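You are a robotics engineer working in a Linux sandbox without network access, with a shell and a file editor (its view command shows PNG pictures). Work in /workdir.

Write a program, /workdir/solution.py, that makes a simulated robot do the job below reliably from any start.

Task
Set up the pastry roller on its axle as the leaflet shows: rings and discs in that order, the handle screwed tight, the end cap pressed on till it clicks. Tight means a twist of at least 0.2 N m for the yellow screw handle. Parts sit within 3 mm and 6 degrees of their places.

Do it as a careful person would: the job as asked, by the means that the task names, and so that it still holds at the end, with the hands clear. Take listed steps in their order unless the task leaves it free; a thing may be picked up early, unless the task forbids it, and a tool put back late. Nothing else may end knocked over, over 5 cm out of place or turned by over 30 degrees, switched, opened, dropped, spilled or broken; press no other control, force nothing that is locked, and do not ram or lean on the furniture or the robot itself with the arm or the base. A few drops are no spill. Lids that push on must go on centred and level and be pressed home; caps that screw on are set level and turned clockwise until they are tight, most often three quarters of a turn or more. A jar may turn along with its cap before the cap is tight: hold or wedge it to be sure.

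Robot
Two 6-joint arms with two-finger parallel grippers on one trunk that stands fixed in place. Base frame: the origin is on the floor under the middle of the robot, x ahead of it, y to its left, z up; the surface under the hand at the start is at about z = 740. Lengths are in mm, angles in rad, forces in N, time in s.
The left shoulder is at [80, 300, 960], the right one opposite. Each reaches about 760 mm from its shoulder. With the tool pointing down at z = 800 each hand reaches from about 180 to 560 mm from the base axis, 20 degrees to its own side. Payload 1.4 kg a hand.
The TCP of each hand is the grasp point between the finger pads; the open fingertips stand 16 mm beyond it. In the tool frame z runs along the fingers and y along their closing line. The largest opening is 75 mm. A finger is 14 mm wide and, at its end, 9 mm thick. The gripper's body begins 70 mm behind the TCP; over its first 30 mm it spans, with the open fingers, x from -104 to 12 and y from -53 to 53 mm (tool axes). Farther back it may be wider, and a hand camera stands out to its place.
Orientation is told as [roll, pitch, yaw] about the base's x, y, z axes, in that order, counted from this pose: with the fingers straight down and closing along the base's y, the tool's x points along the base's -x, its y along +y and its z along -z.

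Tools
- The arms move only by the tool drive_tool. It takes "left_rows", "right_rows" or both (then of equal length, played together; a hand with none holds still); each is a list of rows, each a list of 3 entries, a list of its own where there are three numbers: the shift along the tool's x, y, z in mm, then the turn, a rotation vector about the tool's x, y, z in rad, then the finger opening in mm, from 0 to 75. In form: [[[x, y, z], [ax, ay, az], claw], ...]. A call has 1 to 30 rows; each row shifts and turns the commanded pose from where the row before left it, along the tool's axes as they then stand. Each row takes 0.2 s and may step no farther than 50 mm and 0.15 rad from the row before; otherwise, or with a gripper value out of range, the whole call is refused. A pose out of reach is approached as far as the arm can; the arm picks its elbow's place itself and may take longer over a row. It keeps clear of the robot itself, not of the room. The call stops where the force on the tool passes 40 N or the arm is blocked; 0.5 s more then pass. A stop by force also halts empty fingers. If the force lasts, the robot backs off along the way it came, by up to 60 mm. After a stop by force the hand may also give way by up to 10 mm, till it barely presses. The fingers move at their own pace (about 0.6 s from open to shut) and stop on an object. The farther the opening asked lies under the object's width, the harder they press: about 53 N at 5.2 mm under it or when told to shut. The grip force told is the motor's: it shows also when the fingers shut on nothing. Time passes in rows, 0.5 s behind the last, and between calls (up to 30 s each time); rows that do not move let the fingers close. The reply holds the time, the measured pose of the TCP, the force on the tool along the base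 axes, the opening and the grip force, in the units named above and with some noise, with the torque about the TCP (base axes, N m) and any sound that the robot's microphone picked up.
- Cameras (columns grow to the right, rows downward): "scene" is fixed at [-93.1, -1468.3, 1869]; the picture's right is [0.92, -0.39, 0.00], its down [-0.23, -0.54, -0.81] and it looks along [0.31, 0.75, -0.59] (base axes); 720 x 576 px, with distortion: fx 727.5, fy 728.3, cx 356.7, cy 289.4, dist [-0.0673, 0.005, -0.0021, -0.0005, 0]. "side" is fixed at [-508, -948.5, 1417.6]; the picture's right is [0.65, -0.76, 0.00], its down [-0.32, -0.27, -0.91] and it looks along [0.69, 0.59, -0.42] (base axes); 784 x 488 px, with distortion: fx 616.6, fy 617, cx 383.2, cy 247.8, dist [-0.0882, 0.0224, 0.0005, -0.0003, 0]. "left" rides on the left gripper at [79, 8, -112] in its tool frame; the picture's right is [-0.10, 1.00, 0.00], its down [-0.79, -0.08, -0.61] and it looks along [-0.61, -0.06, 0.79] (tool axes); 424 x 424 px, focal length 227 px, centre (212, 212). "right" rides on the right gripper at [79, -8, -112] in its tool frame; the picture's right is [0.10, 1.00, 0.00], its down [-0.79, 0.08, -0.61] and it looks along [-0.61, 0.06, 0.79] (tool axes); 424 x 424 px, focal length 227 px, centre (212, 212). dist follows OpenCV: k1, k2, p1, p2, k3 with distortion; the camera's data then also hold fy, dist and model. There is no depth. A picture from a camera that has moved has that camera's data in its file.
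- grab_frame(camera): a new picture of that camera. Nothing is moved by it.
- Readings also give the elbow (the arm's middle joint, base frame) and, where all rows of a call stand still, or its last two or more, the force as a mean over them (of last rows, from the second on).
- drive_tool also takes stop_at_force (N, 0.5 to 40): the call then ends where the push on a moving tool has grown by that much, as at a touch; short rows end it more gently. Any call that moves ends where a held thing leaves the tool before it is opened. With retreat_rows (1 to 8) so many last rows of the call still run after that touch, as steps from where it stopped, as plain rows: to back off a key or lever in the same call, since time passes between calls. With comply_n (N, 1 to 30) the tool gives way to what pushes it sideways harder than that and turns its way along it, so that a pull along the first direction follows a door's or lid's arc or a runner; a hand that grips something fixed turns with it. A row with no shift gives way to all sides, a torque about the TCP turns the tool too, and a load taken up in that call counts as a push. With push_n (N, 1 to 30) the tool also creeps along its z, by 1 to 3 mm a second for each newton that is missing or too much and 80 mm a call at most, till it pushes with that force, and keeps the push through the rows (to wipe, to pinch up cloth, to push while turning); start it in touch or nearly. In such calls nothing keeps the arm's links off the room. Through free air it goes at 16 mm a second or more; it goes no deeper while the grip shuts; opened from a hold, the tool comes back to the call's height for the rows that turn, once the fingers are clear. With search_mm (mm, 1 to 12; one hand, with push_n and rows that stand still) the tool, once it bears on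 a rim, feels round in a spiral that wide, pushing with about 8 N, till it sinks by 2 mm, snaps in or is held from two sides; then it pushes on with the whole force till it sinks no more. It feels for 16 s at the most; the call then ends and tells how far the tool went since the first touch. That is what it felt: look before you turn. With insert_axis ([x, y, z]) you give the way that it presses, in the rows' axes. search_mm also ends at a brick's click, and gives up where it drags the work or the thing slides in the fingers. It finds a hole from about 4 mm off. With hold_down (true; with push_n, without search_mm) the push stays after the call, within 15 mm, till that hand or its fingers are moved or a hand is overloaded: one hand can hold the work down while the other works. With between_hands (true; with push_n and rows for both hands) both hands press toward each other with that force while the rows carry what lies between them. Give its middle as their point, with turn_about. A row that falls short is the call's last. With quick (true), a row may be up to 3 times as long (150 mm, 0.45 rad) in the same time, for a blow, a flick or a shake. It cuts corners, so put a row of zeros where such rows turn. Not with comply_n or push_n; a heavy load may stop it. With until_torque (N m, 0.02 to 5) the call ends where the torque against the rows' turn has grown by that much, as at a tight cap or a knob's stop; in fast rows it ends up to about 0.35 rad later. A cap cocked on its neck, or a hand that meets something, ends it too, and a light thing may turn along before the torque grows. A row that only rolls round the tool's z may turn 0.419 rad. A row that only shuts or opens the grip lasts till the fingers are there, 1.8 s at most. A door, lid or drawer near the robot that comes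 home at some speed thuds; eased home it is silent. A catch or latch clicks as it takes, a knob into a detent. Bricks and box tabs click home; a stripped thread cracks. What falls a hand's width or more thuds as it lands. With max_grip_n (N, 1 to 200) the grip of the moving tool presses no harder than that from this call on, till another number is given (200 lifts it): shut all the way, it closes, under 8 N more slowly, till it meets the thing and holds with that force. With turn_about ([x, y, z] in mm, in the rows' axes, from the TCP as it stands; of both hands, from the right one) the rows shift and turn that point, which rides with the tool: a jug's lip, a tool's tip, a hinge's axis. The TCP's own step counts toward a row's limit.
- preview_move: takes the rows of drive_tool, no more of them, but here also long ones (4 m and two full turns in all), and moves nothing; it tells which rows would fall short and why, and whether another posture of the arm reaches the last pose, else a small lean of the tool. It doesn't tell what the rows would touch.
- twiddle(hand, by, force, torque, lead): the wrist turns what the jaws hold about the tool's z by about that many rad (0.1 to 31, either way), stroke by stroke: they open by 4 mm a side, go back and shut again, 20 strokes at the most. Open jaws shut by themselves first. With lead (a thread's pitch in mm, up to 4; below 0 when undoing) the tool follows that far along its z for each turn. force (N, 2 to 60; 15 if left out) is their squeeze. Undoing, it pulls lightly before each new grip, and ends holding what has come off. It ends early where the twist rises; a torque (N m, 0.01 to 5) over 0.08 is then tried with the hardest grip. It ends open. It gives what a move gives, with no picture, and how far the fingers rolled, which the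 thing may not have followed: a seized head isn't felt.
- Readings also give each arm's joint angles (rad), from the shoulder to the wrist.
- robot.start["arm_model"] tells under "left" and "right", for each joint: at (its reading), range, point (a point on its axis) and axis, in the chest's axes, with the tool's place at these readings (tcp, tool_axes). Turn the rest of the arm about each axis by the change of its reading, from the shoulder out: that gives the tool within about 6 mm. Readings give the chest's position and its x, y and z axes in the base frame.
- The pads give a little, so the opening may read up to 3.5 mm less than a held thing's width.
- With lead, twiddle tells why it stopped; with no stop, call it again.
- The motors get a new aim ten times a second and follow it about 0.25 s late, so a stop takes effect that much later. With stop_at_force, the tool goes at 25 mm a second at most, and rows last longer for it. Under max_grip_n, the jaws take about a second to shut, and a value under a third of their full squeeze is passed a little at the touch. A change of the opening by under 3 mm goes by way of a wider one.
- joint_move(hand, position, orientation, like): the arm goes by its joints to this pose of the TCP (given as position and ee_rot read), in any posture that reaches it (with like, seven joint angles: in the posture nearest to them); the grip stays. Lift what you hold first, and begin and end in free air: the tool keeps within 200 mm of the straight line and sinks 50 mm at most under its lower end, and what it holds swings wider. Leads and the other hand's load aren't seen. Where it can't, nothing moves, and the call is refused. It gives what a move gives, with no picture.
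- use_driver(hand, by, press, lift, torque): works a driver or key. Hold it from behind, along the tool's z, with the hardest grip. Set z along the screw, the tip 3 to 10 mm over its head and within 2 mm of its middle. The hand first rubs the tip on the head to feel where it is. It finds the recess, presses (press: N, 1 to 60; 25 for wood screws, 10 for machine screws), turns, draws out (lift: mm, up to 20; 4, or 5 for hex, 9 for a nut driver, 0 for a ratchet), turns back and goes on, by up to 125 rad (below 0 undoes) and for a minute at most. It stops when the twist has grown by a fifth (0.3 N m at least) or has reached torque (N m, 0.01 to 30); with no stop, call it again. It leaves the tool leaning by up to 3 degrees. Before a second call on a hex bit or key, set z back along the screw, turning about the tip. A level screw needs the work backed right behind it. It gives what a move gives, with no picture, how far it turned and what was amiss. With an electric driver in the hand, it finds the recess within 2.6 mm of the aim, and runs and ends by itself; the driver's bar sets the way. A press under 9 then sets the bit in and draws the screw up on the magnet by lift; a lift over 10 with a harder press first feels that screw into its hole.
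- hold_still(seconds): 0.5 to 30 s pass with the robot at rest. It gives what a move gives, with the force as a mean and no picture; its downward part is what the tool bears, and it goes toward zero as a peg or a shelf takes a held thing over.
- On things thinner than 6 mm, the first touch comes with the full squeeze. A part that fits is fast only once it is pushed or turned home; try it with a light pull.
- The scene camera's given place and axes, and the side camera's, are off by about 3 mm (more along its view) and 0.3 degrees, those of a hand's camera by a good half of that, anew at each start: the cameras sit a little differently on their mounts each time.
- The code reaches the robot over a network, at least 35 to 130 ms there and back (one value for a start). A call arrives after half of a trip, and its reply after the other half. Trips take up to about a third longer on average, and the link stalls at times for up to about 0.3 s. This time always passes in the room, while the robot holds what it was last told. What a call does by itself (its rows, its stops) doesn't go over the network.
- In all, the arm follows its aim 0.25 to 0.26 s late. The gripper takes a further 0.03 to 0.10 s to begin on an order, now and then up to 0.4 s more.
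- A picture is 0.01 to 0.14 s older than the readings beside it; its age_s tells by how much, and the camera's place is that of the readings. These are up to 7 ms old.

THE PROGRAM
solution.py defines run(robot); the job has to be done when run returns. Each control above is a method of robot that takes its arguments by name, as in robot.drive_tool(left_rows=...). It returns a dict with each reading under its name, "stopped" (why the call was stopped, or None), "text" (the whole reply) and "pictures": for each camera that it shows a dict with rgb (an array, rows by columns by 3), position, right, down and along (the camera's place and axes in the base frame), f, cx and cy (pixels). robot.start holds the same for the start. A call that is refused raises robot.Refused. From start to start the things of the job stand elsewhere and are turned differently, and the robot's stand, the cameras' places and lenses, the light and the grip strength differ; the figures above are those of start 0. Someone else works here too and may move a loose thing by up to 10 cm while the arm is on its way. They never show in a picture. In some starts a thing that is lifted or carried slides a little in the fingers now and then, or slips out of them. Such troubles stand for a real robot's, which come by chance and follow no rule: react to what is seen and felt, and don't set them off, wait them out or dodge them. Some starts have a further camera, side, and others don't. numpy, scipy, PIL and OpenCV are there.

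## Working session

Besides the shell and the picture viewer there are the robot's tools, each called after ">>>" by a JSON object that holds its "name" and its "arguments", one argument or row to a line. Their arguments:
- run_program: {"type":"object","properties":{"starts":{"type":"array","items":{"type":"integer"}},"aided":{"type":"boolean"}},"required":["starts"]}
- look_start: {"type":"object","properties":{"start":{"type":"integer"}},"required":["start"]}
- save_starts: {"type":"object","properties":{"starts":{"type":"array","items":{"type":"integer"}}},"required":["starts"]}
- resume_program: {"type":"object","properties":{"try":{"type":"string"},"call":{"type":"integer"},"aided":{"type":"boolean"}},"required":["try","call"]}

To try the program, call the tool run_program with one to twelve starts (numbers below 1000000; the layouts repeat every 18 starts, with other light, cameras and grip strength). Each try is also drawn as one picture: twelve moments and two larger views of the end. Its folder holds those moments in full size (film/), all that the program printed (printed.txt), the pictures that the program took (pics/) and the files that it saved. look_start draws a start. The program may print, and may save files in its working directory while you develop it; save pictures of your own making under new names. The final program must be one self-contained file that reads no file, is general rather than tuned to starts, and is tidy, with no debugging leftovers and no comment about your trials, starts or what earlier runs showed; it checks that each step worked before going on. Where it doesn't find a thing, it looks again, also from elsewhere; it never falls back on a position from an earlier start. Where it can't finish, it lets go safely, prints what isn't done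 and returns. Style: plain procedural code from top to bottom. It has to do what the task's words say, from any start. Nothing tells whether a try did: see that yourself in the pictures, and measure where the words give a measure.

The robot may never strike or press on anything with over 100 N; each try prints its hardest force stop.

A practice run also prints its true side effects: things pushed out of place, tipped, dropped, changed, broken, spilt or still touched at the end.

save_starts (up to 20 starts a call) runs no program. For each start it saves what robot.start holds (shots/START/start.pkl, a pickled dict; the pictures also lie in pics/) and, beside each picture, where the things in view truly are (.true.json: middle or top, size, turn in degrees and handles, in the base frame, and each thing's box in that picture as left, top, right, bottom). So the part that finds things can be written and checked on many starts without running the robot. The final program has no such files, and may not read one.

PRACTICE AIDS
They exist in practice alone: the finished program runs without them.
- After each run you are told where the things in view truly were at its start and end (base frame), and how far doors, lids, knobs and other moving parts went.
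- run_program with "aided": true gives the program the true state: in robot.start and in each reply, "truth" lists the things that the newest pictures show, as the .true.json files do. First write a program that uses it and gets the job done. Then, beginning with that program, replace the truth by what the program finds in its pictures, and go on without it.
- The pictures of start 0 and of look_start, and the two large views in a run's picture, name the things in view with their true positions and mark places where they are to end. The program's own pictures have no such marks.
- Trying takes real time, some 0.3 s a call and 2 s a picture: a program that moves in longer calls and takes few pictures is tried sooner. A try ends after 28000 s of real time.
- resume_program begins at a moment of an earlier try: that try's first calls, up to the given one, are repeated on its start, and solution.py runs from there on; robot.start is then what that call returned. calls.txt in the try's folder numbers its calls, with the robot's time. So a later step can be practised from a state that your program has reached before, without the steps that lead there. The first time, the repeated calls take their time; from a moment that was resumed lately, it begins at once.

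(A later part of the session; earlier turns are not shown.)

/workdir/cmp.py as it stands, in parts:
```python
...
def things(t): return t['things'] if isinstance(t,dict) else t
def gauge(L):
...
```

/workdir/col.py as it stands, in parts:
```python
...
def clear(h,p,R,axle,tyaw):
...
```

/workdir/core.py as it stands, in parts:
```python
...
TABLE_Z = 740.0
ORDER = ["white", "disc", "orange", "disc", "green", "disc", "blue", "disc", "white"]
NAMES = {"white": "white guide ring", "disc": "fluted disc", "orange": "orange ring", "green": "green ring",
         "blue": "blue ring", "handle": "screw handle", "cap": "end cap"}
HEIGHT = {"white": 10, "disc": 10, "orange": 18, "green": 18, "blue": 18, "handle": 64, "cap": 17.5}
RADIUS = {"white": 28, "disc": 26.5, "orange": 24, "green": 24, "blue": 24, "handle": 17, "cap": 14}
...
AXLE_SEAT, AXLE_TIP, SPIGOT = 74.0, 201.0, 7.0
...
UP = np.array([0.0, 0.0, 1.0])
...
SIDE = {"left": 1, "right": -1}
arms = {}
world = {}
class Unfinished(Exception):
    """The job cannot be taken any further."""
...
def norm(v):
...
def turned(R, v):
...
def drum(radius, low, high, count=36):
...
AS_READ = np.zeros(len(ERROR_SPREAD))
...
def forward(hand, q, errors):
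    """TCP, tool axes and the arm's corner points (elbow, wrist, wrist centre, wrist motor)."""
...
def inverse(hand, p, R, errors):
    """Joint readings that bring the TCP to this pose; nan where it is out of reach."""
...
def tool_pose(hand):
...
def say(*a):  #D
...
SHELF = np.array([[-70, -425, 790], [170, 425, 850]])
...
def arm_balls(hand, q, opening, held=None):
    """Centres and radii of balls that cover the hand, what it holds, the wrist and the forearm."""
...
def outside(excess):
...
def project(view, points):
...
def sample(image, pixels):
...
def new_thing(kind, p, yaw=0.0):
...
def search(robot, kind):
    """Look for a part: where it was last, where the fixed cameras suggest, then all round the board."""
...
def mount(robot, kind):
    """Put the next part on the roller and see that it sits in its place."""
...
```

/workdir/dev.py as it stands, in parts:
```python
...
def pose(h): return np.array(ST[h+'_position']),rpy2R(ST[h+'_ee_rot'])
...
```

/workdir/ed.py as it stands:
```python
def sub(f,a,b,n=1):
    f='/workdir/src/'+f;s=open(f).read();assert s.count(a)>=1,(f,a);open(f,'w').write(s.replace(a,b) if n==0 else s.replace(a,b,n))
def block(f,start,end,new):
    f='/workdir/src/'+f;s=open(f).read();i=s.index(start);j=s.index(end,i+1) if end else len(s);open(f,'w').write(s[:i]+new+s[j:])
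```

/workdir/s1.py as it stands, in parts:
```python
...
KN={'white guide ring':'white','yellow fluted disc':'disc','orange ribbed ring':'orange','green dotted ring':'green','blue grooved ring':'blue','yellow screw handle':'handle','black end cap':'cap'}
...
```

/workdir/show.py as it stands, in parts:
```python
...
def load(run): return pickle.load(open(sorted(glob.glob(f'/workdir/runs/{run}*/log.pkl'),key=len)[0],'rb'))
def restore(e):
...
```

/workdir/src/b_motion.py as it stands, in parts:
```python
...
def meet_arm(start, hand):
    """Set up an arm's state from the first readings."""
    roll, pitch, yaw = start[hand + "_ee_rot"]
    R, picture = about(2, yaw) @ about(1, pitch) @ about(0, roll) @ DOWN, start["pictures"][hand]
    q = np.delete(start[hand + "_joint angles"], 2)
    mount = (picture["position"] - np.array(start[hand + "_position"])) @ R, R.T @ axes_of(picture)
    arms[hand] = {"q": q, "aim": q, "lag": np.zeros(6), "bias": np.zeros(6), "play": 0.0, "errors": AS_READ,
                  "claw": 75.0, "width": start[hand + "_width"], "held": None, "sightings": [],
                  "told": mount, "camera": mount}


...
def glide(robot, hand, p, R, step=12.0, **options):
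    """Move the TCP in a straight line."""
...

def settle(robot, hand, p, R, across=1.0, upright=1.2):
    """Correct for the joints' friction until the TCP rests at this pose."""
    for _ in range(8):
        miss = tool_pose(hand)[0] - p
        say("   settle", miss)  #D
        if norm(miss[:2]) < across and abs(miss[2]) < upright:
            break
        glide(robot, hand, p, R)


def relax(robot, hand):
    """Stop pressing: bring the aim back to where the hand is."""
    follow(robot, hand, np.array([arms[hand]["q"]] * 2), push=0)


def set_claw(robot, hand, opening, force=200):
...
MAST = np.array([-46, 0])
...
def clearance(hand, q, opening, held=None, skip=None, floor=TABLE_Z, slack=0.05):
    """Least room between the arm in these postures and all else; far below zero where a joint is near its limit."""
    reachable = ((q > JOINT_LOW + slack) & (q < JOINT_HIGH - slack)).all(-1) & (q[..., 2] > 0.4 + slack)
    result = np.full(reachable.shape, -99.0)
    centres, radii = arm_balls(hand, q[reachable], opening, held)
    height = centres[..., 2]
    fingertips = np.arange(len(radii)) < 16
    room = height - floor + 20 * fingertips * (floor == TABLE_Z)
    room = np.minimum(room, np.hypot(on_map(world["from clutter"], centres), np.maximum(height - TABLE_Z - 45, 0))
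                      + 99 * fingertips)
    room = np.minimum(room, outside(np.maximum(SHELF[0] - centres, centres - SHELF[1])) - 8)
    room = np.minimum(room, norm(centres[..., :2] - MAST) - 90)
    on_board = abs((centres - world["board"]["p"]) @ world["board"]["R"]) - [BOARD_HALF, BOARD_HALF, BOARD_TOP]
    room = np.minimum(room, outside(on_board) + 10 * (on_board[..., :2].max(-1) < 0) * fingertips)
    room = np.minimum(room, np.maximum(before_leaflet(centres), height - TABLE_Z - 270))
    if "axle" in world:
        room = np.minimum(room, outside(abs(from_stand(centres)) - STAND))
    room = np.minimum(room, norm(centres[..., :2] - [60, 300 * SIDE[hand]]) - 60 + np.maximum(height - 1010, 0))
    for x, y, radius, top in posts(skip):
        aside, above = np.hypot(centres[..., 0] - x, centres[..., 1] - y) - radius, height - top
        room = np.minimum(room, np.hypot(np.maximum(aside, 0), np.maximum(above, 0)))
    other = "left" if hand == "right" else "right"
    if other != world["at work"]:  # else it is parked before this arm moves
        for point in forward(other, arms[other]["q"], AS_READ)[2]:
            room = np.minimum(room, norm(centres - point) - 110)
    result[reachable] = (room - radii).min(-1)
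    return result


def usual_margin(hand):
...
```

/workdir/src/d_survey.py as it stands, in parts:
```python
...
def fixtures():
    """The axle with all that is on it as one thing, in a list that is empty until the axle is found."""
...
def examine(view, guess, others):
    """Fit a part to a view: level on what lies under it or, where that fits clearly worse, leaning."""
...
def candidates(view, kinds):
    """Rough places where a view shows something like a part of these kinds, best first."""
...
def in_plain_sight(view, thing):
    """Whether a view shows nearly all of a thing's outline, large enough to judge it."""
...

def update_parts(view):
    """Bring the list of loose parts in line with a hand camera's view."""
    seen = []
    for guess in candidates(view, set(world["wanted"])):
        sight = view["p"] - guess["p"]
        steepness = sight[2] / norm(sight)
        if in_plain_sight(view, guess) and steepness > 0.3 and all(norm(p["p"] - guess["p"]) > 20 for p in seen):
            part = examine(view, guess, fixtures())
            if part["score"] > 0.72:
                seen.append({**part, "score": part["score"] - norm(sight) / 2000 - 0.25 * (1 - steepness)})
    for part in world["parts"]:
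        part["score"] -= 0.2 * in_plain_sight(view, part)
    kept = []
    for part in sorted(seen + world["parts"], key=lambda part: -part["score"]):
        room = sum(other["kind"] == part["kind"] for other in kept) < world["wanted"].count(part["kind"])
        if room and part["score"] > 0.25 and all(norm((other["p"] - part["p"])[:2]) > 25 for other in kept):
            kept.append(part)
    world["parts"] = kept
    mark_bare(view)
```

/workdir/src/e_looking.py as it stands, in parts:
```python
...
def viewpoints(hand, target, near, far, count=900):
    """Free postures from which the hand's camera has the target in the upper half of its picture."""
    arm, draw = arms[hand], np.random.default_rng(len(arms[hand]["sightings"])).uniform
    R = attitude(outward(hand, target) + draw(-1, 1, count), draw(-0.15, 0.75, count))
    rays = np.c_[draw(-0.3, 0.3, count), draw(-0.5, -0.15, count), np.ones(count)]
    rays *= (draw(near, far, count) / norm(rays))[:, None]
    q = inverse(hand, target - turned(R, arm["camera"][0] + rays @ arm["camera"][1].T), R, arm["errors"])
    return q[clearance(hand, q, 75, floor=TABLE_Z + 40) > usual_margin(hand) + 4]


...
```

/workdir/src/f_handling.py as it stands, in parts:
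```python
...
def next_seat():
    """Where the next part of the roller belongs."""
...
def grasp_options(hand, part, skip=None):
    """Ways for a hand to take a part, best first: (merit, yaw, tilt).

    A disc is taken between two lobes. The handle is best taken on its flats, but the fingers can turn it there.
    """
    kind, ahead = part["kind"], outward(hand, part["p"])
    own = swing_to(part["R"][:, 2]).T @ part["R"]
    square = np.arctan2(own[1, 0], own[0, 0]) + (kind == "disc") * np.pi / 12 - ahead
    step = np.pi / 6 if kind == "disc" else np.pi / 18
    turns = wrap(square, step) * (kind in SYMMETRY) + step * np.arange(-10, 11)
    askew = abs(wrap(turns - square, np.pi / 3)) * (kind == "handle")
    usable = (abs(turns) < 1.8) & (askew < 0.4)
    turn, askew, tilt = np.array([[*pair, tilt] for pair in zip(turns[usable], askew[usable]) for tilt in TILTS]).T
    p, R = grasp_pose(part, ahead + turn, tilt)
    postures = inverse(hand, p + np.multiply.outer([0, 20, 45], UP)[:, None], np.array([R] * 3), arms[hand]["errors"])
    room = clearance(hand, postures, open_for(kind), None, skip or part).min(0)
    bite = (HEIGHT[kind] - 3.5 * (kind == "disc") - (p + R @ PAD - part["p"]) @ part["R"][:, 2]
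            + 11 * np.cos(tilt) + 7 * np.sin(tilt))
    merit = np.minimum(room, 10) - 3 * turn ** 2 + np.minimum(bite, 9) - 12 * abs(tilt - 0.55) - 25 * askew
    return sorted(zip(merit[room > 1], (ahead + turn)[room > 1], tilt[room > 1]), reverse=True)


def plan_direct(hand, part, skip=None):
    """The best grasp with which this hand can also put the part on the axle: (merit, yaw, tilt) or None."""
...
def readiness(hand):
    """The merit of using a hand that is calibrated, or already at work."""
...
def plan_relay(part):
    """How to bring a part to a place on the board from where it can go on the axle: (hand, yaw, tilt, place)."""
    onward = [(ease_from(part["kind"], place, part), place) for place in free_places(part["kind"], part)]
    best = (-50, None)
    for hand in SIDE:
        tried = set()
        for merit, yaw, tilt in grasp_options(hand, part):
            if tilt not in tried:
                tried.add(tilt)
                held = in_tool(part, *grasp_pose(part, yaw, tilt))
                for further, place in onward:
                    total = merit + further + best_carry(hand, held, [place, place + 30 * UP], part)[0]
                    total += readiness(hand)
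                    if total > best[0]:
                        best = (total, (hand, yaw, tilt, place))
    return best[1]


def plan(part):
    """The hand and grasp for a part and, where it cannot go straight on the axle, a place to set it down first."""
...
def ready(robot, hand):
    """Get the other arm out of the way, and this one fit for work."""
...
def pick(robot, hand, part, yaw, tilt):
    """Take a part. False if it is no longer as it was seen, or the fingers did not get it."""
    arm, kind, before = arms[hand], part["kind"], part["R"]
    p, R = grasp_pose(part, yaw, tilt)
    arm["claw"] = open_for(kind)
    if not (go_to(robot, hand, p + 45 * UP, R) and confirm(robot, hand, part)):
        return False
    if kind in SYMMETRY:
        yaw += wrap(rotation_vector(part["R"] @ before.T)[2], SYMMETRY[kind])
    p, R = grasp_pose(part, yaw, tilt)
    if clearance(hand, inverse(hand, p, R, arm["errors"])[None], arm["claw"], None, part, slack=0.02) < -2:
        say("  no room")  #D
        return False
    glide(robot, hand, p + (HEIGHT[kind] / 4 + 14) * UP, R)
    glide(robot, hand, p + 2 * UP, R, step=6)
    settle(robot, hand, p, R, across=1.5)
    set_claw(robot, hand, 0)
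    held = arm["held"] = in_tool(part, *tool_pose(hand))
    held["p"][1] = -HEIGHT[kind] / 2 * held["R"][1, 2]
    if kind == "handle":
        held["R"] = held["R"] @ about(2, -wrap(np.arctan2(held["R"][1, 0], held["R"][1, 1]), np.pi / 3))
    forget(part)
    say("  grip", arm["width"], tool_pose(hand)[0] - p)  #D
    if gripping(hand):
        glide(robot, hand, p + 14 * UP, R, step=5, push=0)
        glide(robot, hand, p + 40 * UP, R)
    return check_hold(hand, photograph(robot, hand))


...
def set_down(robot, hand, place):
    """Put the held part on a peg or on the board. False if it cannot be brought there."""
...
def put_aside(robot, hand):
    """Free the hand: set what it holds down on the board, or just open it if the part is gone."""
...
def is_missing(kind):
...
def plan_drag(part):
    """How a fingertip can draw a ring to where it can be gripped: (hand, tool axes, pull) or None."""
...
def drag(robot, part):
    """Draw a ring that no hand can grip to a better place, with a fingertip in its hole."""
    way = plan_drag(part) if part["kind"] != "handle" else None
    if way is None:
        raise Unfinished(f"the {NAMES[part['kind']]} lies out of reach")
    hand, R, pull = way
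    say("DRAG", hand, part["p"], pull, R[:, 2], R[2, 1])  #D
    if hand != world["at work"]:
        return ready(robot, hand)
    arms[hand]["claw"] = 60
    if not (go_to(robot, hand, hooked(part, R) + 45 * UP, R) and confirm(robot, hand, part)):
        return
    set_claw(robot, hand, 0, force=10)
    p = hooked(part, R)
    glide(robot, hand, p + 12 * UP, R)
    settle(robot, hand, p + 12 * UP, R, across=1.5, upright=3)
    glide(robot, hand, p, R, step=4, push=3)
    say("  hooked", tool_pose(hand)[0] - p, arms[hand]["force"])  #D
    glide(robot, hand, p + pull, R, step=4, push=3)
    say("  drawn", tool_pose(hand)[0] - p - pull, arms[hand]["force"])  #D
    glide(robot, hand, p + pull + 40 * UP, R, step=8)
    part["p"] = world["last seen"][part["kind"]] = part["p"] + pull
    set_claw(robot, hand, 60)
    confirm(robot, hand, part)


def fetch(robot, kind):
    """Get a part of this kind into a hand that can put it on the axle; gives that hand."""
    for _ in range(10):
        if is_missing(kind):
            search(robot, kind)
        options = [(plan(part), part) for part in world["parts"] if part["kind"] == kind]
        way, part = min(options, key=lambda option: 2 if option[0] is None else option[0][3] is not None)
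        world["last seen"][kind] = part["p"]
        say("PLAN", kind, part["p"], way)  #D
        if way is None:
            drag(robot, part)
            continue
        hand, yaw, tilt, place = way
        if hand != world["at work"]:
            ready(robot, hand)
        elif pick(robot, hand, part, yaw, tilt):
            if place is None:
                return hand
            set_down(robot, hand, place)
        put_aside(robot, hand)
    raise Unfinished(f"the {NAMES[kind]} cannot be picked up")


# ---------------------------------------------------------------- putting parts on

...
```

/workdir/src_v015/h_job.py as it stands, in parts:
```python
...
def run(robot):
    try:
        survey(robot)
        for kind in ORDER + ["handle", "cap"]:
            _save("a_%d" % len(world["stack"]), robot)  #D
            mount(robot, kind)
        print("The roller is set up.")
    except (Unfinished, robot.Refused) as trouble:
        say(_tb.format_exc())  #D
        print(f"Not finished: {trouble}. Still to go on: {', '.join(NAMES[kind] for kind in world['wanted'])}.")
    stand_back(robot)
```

View /workdir/v/a.png

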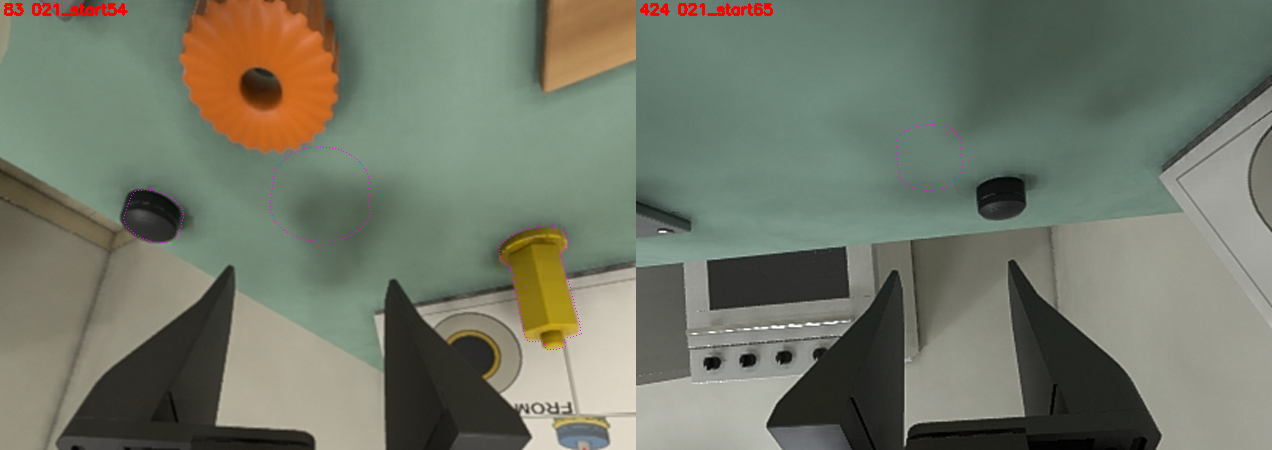

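```bash
cd /workdir && cat > t41.py <<'E'
from cmp import *
import re
L=load('021_start66')
e=[e for e in L['log'] if e['n']<112][-1];restore(e)
for n,name,kw,text in L['calls']:
    if n in (109,110,111,113,259,261,288,290,317,346,464):
        print(n,name,[l for l in text.split('\n') if 'right_pos' in l or 'right_ee' in l or 'right_joint' in l or 'right_elbow' in l or 'reach' in l])
        m=re.search(r'right_joint angles: (\[.*?\])',text)
        if m:
            q=np.delete(eval(m.group(1)),2);c,r=arm_balls('right',q,72)
            d=outside(np.maximum(SHELF[0]-c,c-SHELF[1]))-r;k=np.argmin(d);print('  shelf',d[k],k,len(r),c[k],r[k], 'corners',forward('right',q,AS_READ)[2])
            c0=forward('right',q,AS_READ);arms['right']['errors'],keep=AS_READ,arms['right']['errors'];c,r=arm_balls('right',q,72);arms['right']['errors']=keep
            d=outside(np.maximum(SHELF[0]-c,c-SHELF[1]))-r;k=np.argmin(d);print('  shelf as read',d[k],k,c[k])
print(arms['right']['errors'])
E
python3 t41.py; grep -n "PLAN\|SEARCH" runs/021_start66/say.txt | cut -c1-140 | head -24
```

```text
109 drive_tool ['right_position: [231.3, 197.3, 823.7]', 'right_ee_rot: [-0.089, -0.799, 2.178]', 'right_joint angles: [1.105, 0.77, 0.0, 1.517, 0.312, 0.948, -0.855]', 'right_elbow: [150.7, -116.9, 1150.0]']
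  shelf 20.364866463967275 17 81 [197.9 155.3 843.4] 7.5 corners (array([ 151.5, -117.9, 1149.5]), array([ 252.2,   82.4, 1033.9]), array([269.4, 116.5, 970.6]), array([ 293.2,  164. , 1002.6]))
  shelf as read 13.702332210295996 17 [191.2 177.3 850.4]
110 grab_frame []
111 drive_tool ['right_position: [230.1, 198.6, 811.4]', 'right_ee_rot: [-0.094, -0.801, 2.185]', 'right_joint angles: [1.108, 0.794, 0.0, 1.529, 0.272, 0.946, -0.857]', 'right_elbow: [151.7, -114.5, 1143.6]', "right hand out of reach, approached as far as the arm can: row 2 (row 2: the arm would meet the robot's body; short by 7.0 mm and 0.0 rad)"]
  shelf 17.42446823874633 23 81 [196.9 152.  848.9] 9.5 corners (array([ 153. , -113.6, 1145.1]), array([ 251.2,   83.1, 1021.5]), array([268.3, 117.5, 958.3]), array([292. , 164.9, 990.5]))
  shelf as read 10.647628087770794 23 [189.3 173.6 855.8]
113 drive_tool ['right_position: [229.2, 197.3, 801.2]', 'right_ee_rot: [-0.082, -0.798, 2.178]', 'right_joint angles: [1.108, 0.813, 0.0, 1.538, 0.253, 0.944, -0.857]', 'right_elbow: [152.6, -111.5, 1139.5]', "right hand out of reach, approached as far as the arm can: row 2 (row 2: the arm would meet the robot's body; short by 5.0 mm and 0.0 rad)"]
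  shelf 15.163178093830513 29 81 [194.9 148.9 859.5] 11.5 corners (array([ 154.5, -110.5, 1141.5]), array([ 251.1,   83.1, 1011.8]), array([268. , 117. , 948.2]), array([291.8, 164.6, 979.9]))
  shelf as read 8.897775687421131 23 [188.4 172.2 845.7]
259 drive_tool ['right_position: [228.8, 199.9, 815.8]', 'right_ee_rot: [-0.094, -0.799, 2.199]', 'right_joint angles: [1.11, 0.792, 0.0, 1.511, 0.3, 0.941, -0.869]', 'right_elbow: [150.2, -112.1, 1145.2]', "right hand out of reach, approached as far as the arm can: row 1 (row 1: the arm would meet the robot's body; short by 4.0 mm and 0.0 rad)"]
  shelf 16.743240613597116 23 81 [196.  152.8 853.3] 9.5 corners (array([ 152.4, -113.8, 1145.4]), array([ 251.3,   85.3, 1026.3]), array([268.2, 119.3, 962.8]), array([291.8, 167. , 994.6]))
  shelf as read 11.5821720464855 23 [188.5 174.3 860.2]
261 drive_tool ['right_position: [229.4, 198.7, 802.6]', 'right_ee_rot: [-0.094, -0.799, 2.197]', 'right_joint angles: [1.108, 0.813, 0.0, 1.531, 0.258, 0.941, -0.869]', 'right_elbow: [154.3, -108.8, 1140.9]', "right hand out of reach, approached as far as the arm can: row 3 (row 3: the arm would meet the robot's body; short by 6.0 mm and 0.0 rad)"]
  shelf 16.082132572181745 29 81 [195.3 149.6 861. ] 11.5 corners (array([ 154.5, -110.5, 1141.5]), array([ 251.5,   83.9, 1013.3]), array([268.5, 117.9, 949.8]), array([292.3, 165.5, 981.6]))
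  shelf as read 9.447403089778732 23 [188.9 173.1 847.2]
288 drive_tool ['right_position: [228.9, 198.3, 816.6]', 'right_ee_rot: [-0.094, -0.801, 2.19]', 'right_joint angles: [1.11, 0.782, 0.0, 1.527, 0.288, 0.944, -0.86]', 'right_elbow: [151.1, -115.2, 1144.9]', "right hand out of reach, approached as far as the arm can: row 1 (row 1: the arm would meet the robot's body; short by 4.0 mm and 0.0 rad)"]
  shelf 16.2423770704332 23 81 [195.4 151.5 854.2] 9.5 corners (array([ 151.6, -115.4, 1147.3]), array([ 250.2,   83. , 1026.8]), array([267.2, 117.4, 963.5]), array([290.8, 164.9, 995.6]))
  shelf as read 11.001579863055099 17 [188.5 178.  843.6]
290 drive_tool ['right_position: [228.8, 198.3, 805.1]', 'right_ee_rot: [-0.099, -0.803, 2.194]', 'right_joint angles: [1.11, 0.803, 0.0, 1.543, 0.248, 0.944, -0.86]', 'right_elbow: [154.7, -110.1, 1144.3]', "right hand out of reach, approached as far as the arm can: row 3 (row 3: the arm would meet the robot's body; short by 6.0 mm and 0.0 rad)"]
  shelf 15.77456132233548 29 81 [194.1 149.3 862.8] 11.5 corners (array([ 153.3, -112. , 1143.4]), array([ 249.8,   82.4, 1014.8]), array([267. , 116.9, 951.6]), array([290.5, 164.3, 983.9]))
  shelf as read 8.246257824855633 23 [187.7 172.8 849.2]
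317 drive_tool ['right_position: [228.5, 198.8, 804.9]', 'right_ee_rot: [-0.094, -0.799, 2.204]', 'right_joint angles: [1.11, 0.81, 0.0, 1.525, 0.272, 0.939, -0.876]', 'right_elbow: [155.7, -112.8, 1144.1]', "right hand out of reach, approached as far as the arm can: row 3 (row 3: the arm would meet the robot's body; short by 9.0 mm and 0.0 rad)"]
  shelf 16.07349433551082 29 81 [194.2 149.5 863.2] 11.5 corners (array([ 153.9, -110.8, 1142. ]), array([ 251. ,   84.8, 1015.8]), array([267.8, 118.6, 952.1]), array([291.5, 166.4, 983.7]))
  shelf as read 8.372701097055312 23 [187.9 173.  849.4]
346 drive_tool ['right_position: [228.6, 196.2, 805.7]', 'right_ee_rot: [-0.075, -0.797, 2.168]', 'right_joint angles: [1.108, 0.801, 0.0, 1.538, 0.265, 0.944, -0.85]', 'right_elbow: [154.1, -113.7, 1144.2]', "right hand out of reach, approached as far as the arm can: row 2 (row 2: the arm would meet the robot's body; short by 5.0 mm and 0.0 rad)"]
  shelf 16.16514484971711 23 81 [195.7 150.1 844.1] 9.5 corners (array([ 153.6, -112.5, 1143.7]), array([ 250.8,   82.5, 1016.7]), array([267.8, 116.4, 953.1]), array([291.5, 164. , 984.8]))
  shelf as read 8.443105506566067 23 [187.9 171.8 850.8]
464 drive_tool ['right_position: [232.2, 200.1, 774.9]', 'right_ee_rot: [-0.096, -0.89, 2.077]', 'right_joint angles: [1.098, 0.841, 0.0, 1.682, -0.066, 0.941, -0.703]', 'right_elbow: [159.4, -106.2, 1138.7]', "right hand out of reach, approached as far as the arm can: row 1 (row 1: the arm would meet the robot's body; short by 7.0 mm and 0.0 rad)"]
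  shelf 15.974735975538138 39 81 [194.8 155.4 864. ] 12.5 corners (array([ 158.7, -107. , 1136. ]), array([245.7,  63. , 971.2]), array([267. , 104.7, 913.9]), array([288.8, 147.4, 953.1]))
  shelf as read 7.149662305363279 29 [188.6 172.8 840.1]
[  0.    0.    0.    0.   -0.    0.   16.3 -15.8  -3.4  -0.   -0.    0.   -0.7   0.    0.    0.   -0.    0.6   0.5  -0.4   0.    0.   -0.    0. ]
128:PLAN white [354.85 301.59 756.  ] ('right', np.float64(1.1150820700523596), np.float64(0.8726646259971648), None)
158:PLAN disc [296.23 119.6  756.  ] ('right', np.float64(1.0626333912656092), np.float64(0.5235987755982988), None)
190:PLAN orange [614.11  33.8  740.  ] ('right', np.float64(0.7167187998080573), np.float64(0.6981317007977318), None)
217:PLAN disc [234.26 176.88 756.  ] ('right', np.float64(2.110492011825535), np.float64(0.7853981633974483), None)
243: SEARCH disc [240.39 182.13 740.  ]
248:PLAN disc [355.47 179.1  756.  ] ('right', np.float64(1.0506564383750492), np.float64(0.5235987755982988), None)
273:PLAN green [548.18 209.9  740.  ] ('left', np.float64(-0.18250756464675663), np.float64(0.5235987755982988), None)
359:PLAN green [551.07 211.51 740.  ] ('left', np.float64(-0.17829185078160706), np.float64(0.5235987755982988), None)
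383:PLAN disc [478.13 181.47 756.  ] ('left', np.float64(-0.04054306665349827), np.float64(0.5235987755982988), None)
412:PLAN blue [308.35 370.13 740.  ] ('left', np.float64(-0.5974515206224219), np.float64(0.5235987755982988), None)
438:PLAN disc [234.3  179.49 756.  ] ('right', np.float64(2.1228187846780666), np.float64(0.7853981633974483), None)
440:PLAN disc [234.3  179.49 756.  ] ('right', np.float64(2.1228187846780666), np.float64(0.7853981633974483), None)
466: SEARCH disc [239.44 180.96 740.  ]
471:PLAN disc [233.72 177.9  756.  ] ('right', np.float64(2.1144208105660205), np.float64(0.7853981633974483), None)
497: SEARCH disc [239.65 180.59 740.  ]
502:PLAN disc [233.4  178.38 756.  ] ('right', np.float64(2.132264583054504), np.float64(0.7853981633974483), None)
528: SEARCH disc [240.02 181.83 740.  ]
533:PLAN disc [234.48 176.8  756.  ] ('right', np.float64(2.0972346161172317), np.float64(0.7853981633974483), None)
559: SEARCH disc [240.32 179.51 740.  ]
564:PLAN disc [234.28 177.93 756.  ] ('right', np.float64(2.133343429929271), np.float64(0.7853981633974483), None)
590: SEARCH disc [240.51 183.23 740.  ]
595:PLAN disc [234.09 178.61 756.  ] ('right', np.float64(2.1274641166051245), np.float64(0.7853981633974483), None)
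621: SEARCH disc [241.18 182.81 740.  ]
626:PLAN disc [233.71 179.01 756.  ] ('right', np.float64(2.4227688537172), np.float64(0.6981317007977318), None)
```

```bash
cd /workdir && grep -n -A1 "SEARCH\|PLAN handle" runs/021_start57/say.txt | cut -c1-120 | head -40;  sed -n '/SEARCH handle/,/PLAN handle/p' runs/021_start57/say.txt | grep picture | tr '\n' ' '; cat > t42.py <<'E'
from cmp import *
L=load(sys.argv[1]);kind=sys.argv[2];last=None
for e in L['log']:
    a,w=pickle.loads(e['state']);s=[(p['p'].round().tolist(),round(float(p['score']),2)) for p in w['parts'] if p['kind']==kind]
    t=[x['centre'] for x in things(e['truth']) if KN.get(x['name'])==kind] if e['truth'] else ''
    if s!=last: print(e['n'],s,t)
    last=s
E
python3 t42.py 021_start57 handle; python3 t42.py 021_start68 cap
```

```text
123: SEARCH disc [258. 111. 748.]
124-  travel right 1 22.0 [268.68 -42.41 994.59]
--
548: SEARCH handle [ 582. -159.  748.]
549-  travel left 1 22.0 [450.28  28.44 927.69]
--
552: SEARCH handle [ 579. -180.  748.]
553-  travel left 1 22.0 [452.03  10.69 927.69]
--
556: SEARCH handle [ 576. -141.  748.]
557-  travel left 1 22.0 [446.05  15.97 961.04]
--
561: SEARCH handle [573. -99. 748.]
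562-  travel left 1 22.0 [464.84  50.07 939.9 ]
--
566: SEARCH handle [ 582. -216.  748.]
567-  travel left 1 22.0 [510.26   0.04 904.8 ]
--
570:PLAN handle [ 577.73 -156.25  740.  ] ('right', np.float64(1.4869123745325497), np.float64(0.7853981633974483), None
571-  travel left 1 22.0 [ 213.86  462.29 1067.5 ]
572:PLAN handle [ 577.73 -156.25  740.  ] ('right', np.float64(1.4869123745325497), np.float64(0.7853981633974483), None
573-  travel right 1 22.0 [ 577.43 -159.78  824.54]
 [356] picture left  [358] picture left  [360] picture left  [362] picture left  [364] picture left 3 [] [[578.0, -155.0, 772.0]]
28 [([579.0, -155.0, 740.0], 0.53)] [[578.0, -155.0, 772.0]]
91 [([576.0, -154.0, 740.0], 0.65)] [[578.0, -155.0, 772.0]]
109 [([579.0, -154.0, 740.0], 0.52)] [[578.0, -155.0, 772.0]]
138 [([579.0, -154.0, 740.0], 0.32)] [[578.0, -155.0, 772.0]]
240 [] [[578.0, -155.0, 772.0]]
369 [([578.0, -156.0, 740.0], 0.58)] [[578.0, -155.0, 772.0]]
378 [] [[578.0, -157.0, 806.0]]
3 [] [[619.0, -29.0, 749.0]]
12 [([619.0, -43.0, 740.0], 0.68)] [[619.0, -29.0, 749.0]]
29 [([619.0, -44.0, 740.0], 0.76)] [[619.0, -29.0, 749.0]]
37 [([619.0, -44.0, 740.0], 0.69)] [[619.0, -29.0, 749.0]]
132 [([620.0, -44.0, 740.0], 0.78)] [[619.0, -29.0, 749.0]]
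198 [([624.0, -43.0, 740.0], 0.43)] [[619.0, -29.0, 749.0]]
205 [([618.0, -40.0, 740.0], 0.4)] [[619.0, -29.0, 749.0]]
283 [] [[619.0, -29.0, 749.0]]
405 [([618.0, -43.0, 740.0], 0.68)] [[619.0, -29.0, 749.0]]
412 [] [[615.0, -30.0, 780.0]]
```

```bash
cd /workdir && for d in runs/020_* runs/021_*; do echo -n "$d "; sed -n '/SAVED a_9/,/thread/p' $d/say.txt | grep "sink\|stir\|thread" | sed 's/  */ /g' | awk -F'[][]' '{printf "%s[%s] ", $1, $2}'; echo; done | cut -c6-200; for d in runs/021_*; do echo -n "$d "; sed -n '/SAVED a_10/,$p' $d/say.txt | grep "sink\|stir\|press\|on axle" | sed 's/  */ /g' | awk -F'[][]' '{printf "%s[%s] ", $1, $2}'; echo; done | cut -c6-250
```

```text
020_start35  sink [-0.2 -0.59 2.62]  thread False [-0.5 -1.18 -5.78] 
020_start37  sink [-0.35 -0.97 3.22]  thread False [-1.29 -2.22 -6.88] 
020_start38  sink [ 1.53 -3.49 9.56]  stir 2 [ 2.63 -3.44 8.37]  stir 4 [ 1.46 -4.64 8.12]  thread False [-0.07 -4.02 -1.33] 
020_start41 
020_start43 
020_start44 
021_start54  sink [1.18 0.69 2. ]  thread False [ 1.26 -1.95 -6.32] 
021_start57  sink [1.33 0.24 7.05]  stir 2 [1.76 0.51 7.03]  stir 4 [ 1.53 -0.17 6.51]  thread False [ 1.93 -1.73 -6.96] 
021_start60  sink [ 3.02 -1.57 6.91]  stir 2 [ 0.65 -1.1 6.61]  stir 4 [ 1.02 -1.42 7.33]  thread False [-0.53 -0.47 -6.88] 
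021_start64  sink [1.54 0.41 1.43]  thread False [-1.09 -2.25 -7.83] 
021_start65  sink [ 0.6 -0.37 1.32]  thread False [ 1.32 -0.61 -8.21] 
021_start66  sink [ 3.01 -1.02 9.34]  stir 2 [ 1.75 -2.26 8.74]  stir 4 [ 2.56 -1.86 9. ]  thread False [-0.93 -1.99 -6.21] 
021_start67  sink [1.56 0.95 7.01]  stir 2 [ 0.6 -0.3 6.47]  stir 4 [1.52 0.25 6.6 ]  thread False [ 0.75 0.29 -7.27] 
021_start68  sink [2.53 2.04 7.49]  stir 2 [2.28 0.31 7.29]  stir 4 [0.97 1.44 7.17]  thread False [ 0.78 -1.05 -6.65] 
021_start69  sink [3.1 2.67 8.11]  stir 2 [ 0.6 -0.07 7.21]  stir 4 [2.23 0.18 8.17]  thread False [ 3.17 0.14 -6.21] 
021_start70  sink [ 1.34 -0.91 5.01]  stir 2 [ 0.44 -0.92 5.37]  stir 4 [-0.9 -0.62 5.15]  thread False [ 1.34 -0.81 -9.42] 
021_start54  sink [ 0.94 -0.16 1.24]  press 10 [ 0.79 0.25 -7.37]  press 15 [ 0.83 -0.38 -7.69]  on axle cap [-0.24 -0.22 -1.2 ] 
021_start57  sink [ 0.65 -0.18 1.48]  press 10 [ 0.8 0.68 -7.48]  press 15 [ 0.58 0.5 -8.61]  on axle cap [ 0.01 -0.21 -0.2 ] 
021_start60 
021_start64  sink [ 0.26 -0.84 1.47]  press 10 [ 0.32 -1.04 -7.51]  press 15 [-0.49 -1.34 -9.97]  on axle cap [ 0.16 0.63 -0.57] 
021_start65  sink [ 0.14 -1.06 2.59]  press 10 [ 2.01 -2.34 -8.93]  press 15 [ 2.84 -2.65 -9.48]  press 20 [ 3.8 -3.28 -11.65]  on axle cap [-0.56 -0.61 -0.15] 
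021_start66  sink [ 0.89 -0.15 1.09]  press 10 [ 1.7 -1.31 -8. ]  press 15 [ 1.47 -0.5 -10.26]  on axle cap [-0.11 -0.03 -1.74] 
021_start67  sink [-1. -0.01 -0.49]  sink [0.29 0.09 0.85]  press 10 [ 1.32 0.5 -7.87]  press 15 [ 1.32 0.27 -9.75]  on axle cap [-0.45 0.44 -1.27] 
021_start68  sink [1.51 0.27 2.64]  press 10 [ 2.28 0.64 -7.71]  press 15 [ 2.95 1.23 -8.35]  press 20 [ 3.48 1.13 -9.04]  on axle cap [-0.23 -0.47 -0.04] 
021_start69  sink [2.04 0.13 1.83]  press 10 [ 1.39 0.41 -8.22]  press 15 [ 1.54 0.49 -9.47]  on axle cap [-0.64 0.46 -0.79] 
021_start70  sink [-0.44 0.39 2.77]  press 10 [ 0.08 -1.19 -10.3 ]  on axle cap [ 0.65 1.04 -1.34] 
```

```bash
cd /workdir && python3 - <<'E'
from ed import *
# A. body clearance as the robot itself reckons it
sub('b_motion.py','''    room = np.minimum(room, outside(np.maximum(SHELF[0] - centres, centres - SHELF[1])) - 8)
    room = np.minimum(room, norm(centres[..., :2] - MAST) - 90)
''','''    as_read = centres + (forward(hand, q[reachable], AS_READ)[0] - centres[:, :16].mean(1))[:, None]
    room = np.minimum(room, outside(np.maximum(SHELF[0] - as_read, as_read - SHELF[1])) - 15)
    room = np.minimum(room, norm(centres[..., :2] - MAST) - 90)
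''')
sub('b_motion.py','(forward(hand, q[reachable], AS_READ)[0] - centres[:, :16].mean(1))[:, None]','(forward(hand, q, AS_READ)[0] - forward(hand, q, arms[hand]["errors"])[0])[:, None]')
sub('b_motion.py','''    centres, radii = arm_balls(hand, q[reachable], opening, held)
''','''    q = q[reachable]
    centres, radii = arm_balls(hand, q, opening, held)
''')
# B. settle tells whether it got there
block('b_motion.py','def settle(','def relax(','''def settle(robot, hand, p, R, across=1.0, upright=1.2):
    """Correct for the joints' friction until the TCP rests at this pose. False if it stays clearly short of it."""
    for _ in range(8):
        miss = tool_pose(hand)[0] - p
        say("   settle", miss)  #D
        if norm(miss[:2]) < across and abs(miss[2]) < upright:
            break
        glide(robot, hand, p, R)
    return norm(tool_pose(hand)[0] - p) < 4.5


''')
sub('f_handling.py','''    merit = np.minimum(room, 10) - 3 * turn ** 2 + np.minimum(bite, 9) - 12 * abs(tilt - 0.55) - 25 * askew
''','''    merit = np.minimum(room, 10) - 3 * turn ** 2 + np.minimum(bite, 9) - 12 * abs(tilt - 0.55) - 25 * askew
    for place, failed_yaw, failed_tilt in arms[hand]["failed grasps"]:
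        merit -= 15 * (norm(place - part["p"]) < 10) * (np.hypot(ahead + turn - failed_yaw, tilt - failed_tilt) < 0.3)
''')
sub('b_motion.py','''"held": None, "sightings": [],
                  "told": mount, "camera": mount}''','''"held": None, "sightings": [],
                  "failed grasps": [], "told": mount, "camera": mount}''')
sub('f_handling.py','''    settle(robot, hand, p, R, across=1.5)
    set_claw(robot, hand, 0)
''','''    if not settle(robot, hand, p, R, across=1.5):
        glide(robot, hand, p + 45 * UP, R)
        return False
    set_claw(robot, hand, 0)
''')
# C. parts are only given up where the bare ground shows
block('d_survey.py','def update_parts(','    kept = []','''def has_gone(view, part):
    """Whether a view shows the bare table or board where a part was."""
    kind = part["kind"]
    middle = part["p"] + drum(0.6 * RADIUS[kind], 0.3 * HEIGHT[kind], 0.7 * HEIGHT[kind], 8) @ part["R"].T
    ground = view["masks"]["table"] + view["masks"]["wood"]
    return in_plain_sight(view, part) and sample(ground, project(view, middle)).mean() > 0.8


def update_parts(view):
    """Bring the list of loose parts in line with a hand camera's view."""
    seen = []
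    for guess in candidates(view, set(world["wanted"])):
        sight = view["p"] - guess["p"]
        steepness = sight[2] / norm(sight)
        if in_plain_sight(view, guess) and steepness > 0.3 and all(norm(p["p"] - guess["p"]) > 20 for p in seen):
            part = examine(view, guess, fixtures())
            if part["score"] > 0.72:
                seen.append({**part, "score": part["score"] - norm(sight) / 2000 - 0.25 * (1 - steepness)})
    world["parts"] = [part for part in world["parts"] if not has_gone(view, part)]
    for part in world["parts"]:
        part["score"] *= 0.85 if in_plain_sight(view, part) else 1
''')
sub('d_survey.py','if room and part["score"] > 0.25 and all(','if room and all(')
# D. sight lines
sub('e_looking.py','''    q = inverse(hand, target - turned(R, arm["camera"][0] + rays @ arm["camera"][1].T), R, arm["errors"])
    return q[clearance(hand, q, 75, floor=TABLE_Z + 40) > usual_margin(hand) + 4]
''','''    rays = turned(R, rays @ arm["camera"][1].T)
    q = inverse(hand, target - rays - R @ arm["camera"][0], R, arm["errors"])
    usable = clearance(hand, q, 75, floor=TABLE_Z + 40) > usual_margin(hand) + 4
    if world["stack"] and norm((target - world["axle"]["p"])[:2]) > 45:
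        sight = target - np.linspace(0, 1, 20)[:, None, None] * rays - world["axle"]["p"]
        usable &= ((norm(sight[..., :2]) > 45) | (sight[..., 2] > AXLE_TIP + 50)).all(0)
    return q[usable]
''')
E
grep -n "def ease_from" -A6 src/f_handling.py; cat t12.py; cat t36.py
```

```text
135:def ease_from(kind, place, skip=None):
136-    """How well a part could be taken from this place straight to the axle; -99 if not at all."""
137-    plans = [plan_direct(hand, new_thing(kind, place), skip) for hand in SIDE]
138-    return max((plan[0] for plan in plans if plan), default=-99)
139-
140-
141-def readiness(hand):
from core import *
from s1 import tr,KN
import pickle,time,sys,json
AX={5:(509,-102),7:(545,-137),12:(474,4),14:(474,-66),15:(438,-31),16:(388,-482),17:(438,-31)}
def setup(i):
    s=pickle.load(open(f'shots/{i}/start.pkl','rb'));T=tr(i);world.clear();world.update(parts=[],stack=[]);world['at work']='right';world['bare']=np.ones(TABLE_GRID.shape[:2],bool);world['from clutter']=np.full(TABLE_GRID.shape[:2],999.)
    for h in SIDE: meet_arm(s,h);y=.8*SIDE[h];arms[h]['q']=inverse(h,np.array([60,300*SIDE[h],1070])+220*heading(np.float64(y)),attitude(y,.35),AS_READ)
    arms['right']['sightings']=[1]*9
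    world['board']=new_thing('board',[*T[3]['centre'][:2],740],np.radians(T[3]['yaw']))
    A=[x['centre'][:2] for f in('scene','side','right') for x in (json.load(open(f'shots/{i}/pics/000_{f}.true.json'))['things'] if f in s['pictures'] else []) if 'axle' in x['name']]
    a=A[0] if A else AX[i];world['axle']=new_thing('axle',[*a,740]);hd=heading(np.float64(0 if i in(0,4,6,9,10,16) else np.pi/4));world['leaflet']=(world['axle']['p']+298*hd,hd)
    for x in T[:11]:
        k=KN[x['name']];world['parts'].append({**new_thing(k,np.array(x['centre'])-UP*HEIGHT[k]/2,np.radians(x['yaw'])),'level':True})
if __name__=='__main__':
  for i in map(int,sys.argv[1:]) if sys.argv[1:] else range(18):
    setup(i);t=time.time();o=[]
    for k in ORDER+['handle','cap']:
        C=[(plan(p),p) for p in world['parts'] if p['kind']==k];C.sort(key=lambda c:(c[0] is None,c[0] is not None and c[0][3] is not None));pl,p=C[0]
        if pl is None:
            d=plan_drag(p);print(k,d and (d[0],d[1][:,2],d[1][2,1],d[2]))
        o.append(k[0].upper()+'!!%s'%p['p'][:2] if pl is None else k[0]+pl[0][0].upper()+'%d'%round(np.degrees(pl[2]))+('' if pl[3] is None else '*'))
        world['parts']=[x for x in world['parts'] if x is not p];world['stack'].append(new_thing(k,next_seat()))
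    print(i,*o,'%.0fs'%(time.time()-t),flush=True)
# planning stress test: loose parts permuted, arm errors drawn
from t12 import *
import core
def simulate(i,shift,seed):
    setup(i);g=np.random.default_rng(seed)
    for h in SIDE:
        e=np.zeros(len(ERROR_SPREAD));e[:6]=g.normal(0,1,6)*ERROR_SPREAD[:6]*.6;e[6:9]=g.normal(0,5,3);arms[h]['errors']=e
    loose=[p for p in world['parts'] if p['kind'] not in('white','disc')];P=[p['p'].copy() for p in loose]
    for k,p in enumerate(loose): p['p']=np.r_[P[(k+shift)%5][:2],740];p['R']=about(2,g.uniform(0,6))
    for p in loose:
        if beyond_board(p['p'])<RADIUS[p['kind']]-3: p['p'][2]=748
    world['wanted']=ORDER+['handle','cap'];o=[]
    for k in ORDER+['handle','cap']:
        for step in range(6):
            C=[(plan(p),p) for p in world['parts'] if p['kind']==k];C.sort(key=lambda c:(c[0] is None,c[0] is not None and c[0][3] is not None));pl,p=C[0]
            if pl is None:
                d=plan_drag(p) if k in ORDER else None
                if d is None: o.append('FAIL-%s%s'%(k,np.round(p['p'][:2])));break
                o.append('drag'+d[0][0].upper());p['p']=p['p']+d[2];world['at work']=d[0];arms[d[0]]['sightings']=[1]*9;continue
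            h=pl[0];world['at work']=h;arms[h]['sightings']=[1]*9
            s=''
            if k=='handle' and pl[3] is None: _,a,b=widest_stroke(h,in_tool(p,*grasp_pose(p,*pl[1:3])));s='/%d'%round(np.degrees(a-b))
            o.append(k[0]+h[0].upper()+'%d'%round(np.degrees(pl[2]))+('' if pl[3] is None else '*')+s)
            if pl[3] is None: break
            p['p']=pl[3];p['R']=np.eye(3)
        else: o.append('FAIL-loop')
        world['parts']=[x for x in world['parts'] if x is not p];world['stack'].append(new_thing(k,next_seat()))
    return o
if __name__=='__main__':
  for sh in map(int,sys.argv[1].split(',')):
    for i in range(18):
        o=simulate(i,sh,i+100*sh+int(sys.argv[2]));print(sh,i,*[x for x in o if 'FAIL' in x or 'drag' in x or '*' in x or '/' in x],flush=True)
```

```bash
cd /workdir && python3 - <<'E'
from ed import *
block('f_handling.py','def ease_from(','def readiness(','''def at_its_turn(kind, judge):
    """What judge gives once the roller has grown up to the turn of this kind of part."""
    stack = world["stack"]
    for earlier in world["wanted"][:world["wanted"].index(kind)]:
        world["stack"] = world["stack"] + [new_thing(earlier, next_seat())]
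    verdict = judge()
    world["stack"] = stack
    return verdict


def ease_from(part, place):
    """How well a part could be taken from this place straight to the axle; -99 if not at all."""
    moved = new_thing(part["kind"], place)
    plans = at_its_turn(part["kind"], lambda: [plan_direct(hand, moved, part) for hand in SIDE])
    return max((plan[0] for plan in plans if plan), default=-99)


def will_be_shut_in(part):
    """Whether the growing roller is going to leave hardly any way to grasp a part."""
    def ways():
        return sum(len(grasp_options(hand, part)) for hand in SIDE)

    return at_its_turn(part["kind"], ways) < min(4, ways())


''')
sub('f_handling.py','ease_from(part["kind"], place, part)','ease_from(part, place)')
block('f_handling.py','def fetch(','# ---------------------------------------------------------------- putting parts on','''def take(robot, part, way):
    """Take the next step of a plan for a part. True if the hand then holds it, ready for the axle."""
    hand, yaw, tilt, place = way
    origin = world["last seen"][part["kind"]] = part["p"]
    say("PLAN", part["kind"], part["p"], way)  #D
    if hand != world["at work"]:
        ready(robot, hand)
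        return False
    if not pick(robot, hand, part, yaw, tilt):
        arms[hand]["failed grasps"].append((origin, yaw, tilt))
    elif place is None:
        return True
    else:
        set_down(robot, hand, place)
    put_aside(robot, hand)
    return False


def fetch(robot, kind):
    """Get a part of this kind into a hand that can put it on the axle; gives that hand."""
    for _ in range(12):
        if is_missing(kind):
            search(robot, kind)
        options = [(plan(part), part) for part in world["parts"] if part["kind"] == kind]
        way, part = min(options, key=lambda option: 2 if option[0] is None else option[0][3] is not None)
        if way is None:
            drag(robot, part)
        elif take(robot, part, way):
            return way[0]
    raise Unfinished(f"the {NAMES[kind]} cannot be picked up")


def rescue_parts(robot):
    """Move to the board any part that the growing roller would put out of reach."""
    for _ in range(4):
        options = [(way, part) for part in world["parts"] if will_be_shut_in(part) and (way := plan_relay(part))]
        if not options:
            return
        take(robot, options[0][1], options[0][0])


''')
sub('h_job.py','''            mount(robot, kind)
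''','''            rescue_parts(robot)
            mount(robot, kind)
''')
sub('f_handling.py','''    hand, R, pull = way
''','''    hand, R, pull = way
    world["last seen"][part["kind"]] = part["p"]
''')
s=open('/workdir/t36.py').read()
s=s.replace('''    for k in ORDER+['handle','cap']:
        for step in range(6):''','''    for k in ORDER+['handle','cap']:
        for step in range(4):
            C=[(w,p) for p in world['parts'] if will_be_shut_in(p) and (w:=plan_relay(p))]
            if not C: break
            w,p=C[0];o.append('*rescue-%s-%s-at%d'%(p['kind'],w[0][0],len(world['stack'])));p['p']=w[3];p['R']=np.eye(3);world['at work']=w[0];arms[w[0]]['sightings']=[1]*9
        for step in range(6):''').replace("d=plan_drag(p) if k in ORDER else None","d=plan_drag(p) if k!='handle' else None").replace("world['stack'].append(new_thing(k,next_seat()))","world['stack'].append(new_thing(k,next_seat()));world['wanted'].remove(k)")
open('/workdir/t36.py','w').write(s)
E
python3 build.py; (time python3 t36.py 0 0) > /tmp/a.txt 2>&1 & (cd /workdir; sleep 2; python3 t36.py 0 1000 > /tmp/b.txt 2>&1); wait; paste /tmp/a.txt /tmp/b.txt
```

```text
0 0 dragR hR30/120	0 0 hR30/120
0 1 hR40/120	0 1 hR40/120
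0 2 dragR hR50/120	0 2 dragR hR55/120
0 3 hR50/120	0 3 hR50/120
0 4 hR30/120	0 4 hR30/120
0 5 dragL hR50/120	0 5 dragL hR40/120
0 6 hR30/120	0 6 hR30/120
0 7 *rescue-green-r-at0 dragR oL50* hL30* hR50/120	0 7 *rescue-green-r-at0 dragR hR55/120
0 8 hR50/120	0 8 hR45/120
0 9 hR30/120	0 9 hR30/120
0 10 hR30/120	0 10 hR30/120
0 11 hR40/120	0 11 hR50/120
0 12 hL55/120	0 12 hL50/120
0 13 hR55/120	0 13 hR55/120
0 14 hR30/120	0 14 hR40/120
0 15 dL-10* hR45/120	0 15 dL-20* hL45/120
0 16 hR30/120	0 16 hR30/120
0 17 gL-20* dL-10* hR35/120	0 17 gL-20* dL-20* hR40/120
	
real	4m51.787s	
user	4m39.652s	
sys	0m7.598s	
```

```bash
cd /workdir && cat > t43.py <<'E'
from core import *
import pickle,sys,time
for n in sys.argv[2:]:
    a,w=pickle.load(open(f'runs/{sys.argv[1]}/a_{n}.pkl','rb'));arms.clear();arms.update(a);world.clear();world.update(w)
    for h in SIDE: arms[h].setdefault('failed grasps',[])
    t=time.time()
    for p in world['parts']:
        if p['kind'] in('white','disc'): continue
        f=lambda:sum(len(grasp_options(h,p)) for h in SIDE)
        print(n,p['kind'],p['p'],f(),at_its_turn(p['kind'],f),will_be_shut_in(p) and plan_relay(p))
    print(time.time()-t)
E
python3 t43.py 021_start60 0 9 10; python3 t43.py 020_start41 0 5 9
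```

```text
0 handle [ 375.27 -475.2   740.  ] 162 102 False
0 blue [ 465.82 -326.11  740.  ] 135 73 False
0 cap [ 628.66 -473.33  740.  ] 0 0 False
0 green [ 459.5 -483.4  740. ] 158 150 False
0 orange [ 562.38 -436.01  740.  ] 146 145 False
1.8605949878692627
9 cap [ 627.22 -474.04  740.  ] 0 0 False
9 handle [ 375.27 -475.2   740.  ] 106 106 False
0.5483968257904053
10 cap [ 627.22 -474.04  740.  ] 0 0 False
0.16795754432678223
0 orange [ 446.96 -141.11  740.  ] 32 32 False
0 handle [595.5  -90.53 740.  ] 41 1 ('right', np.float64(0.9657475826849293), np.float64(0.5235987755982988), array([299.2 ,  59.11, 748.  ]))
0 cap [540.26 222.92 740.  ] 111 111 False
0 blue [559.25  22.71 740.  ] 85 81 False
0 green [667.86 -41.44 740.  ] 0 0 False
3.9398388862609863
5 cap [541.21 222.61 740.  ] 113 113 False
5 blue [557.54  22.82 740.  ] 85 84 False
5 handle [594.54 -91.12 740.  ] 8 7 False
1.029263973236084
9 cap [539.85 222.34 740.  ] 117 117 False
9 handle [591.63 -87.39 740.  ] 7 7 False
0.6530611515045166
```

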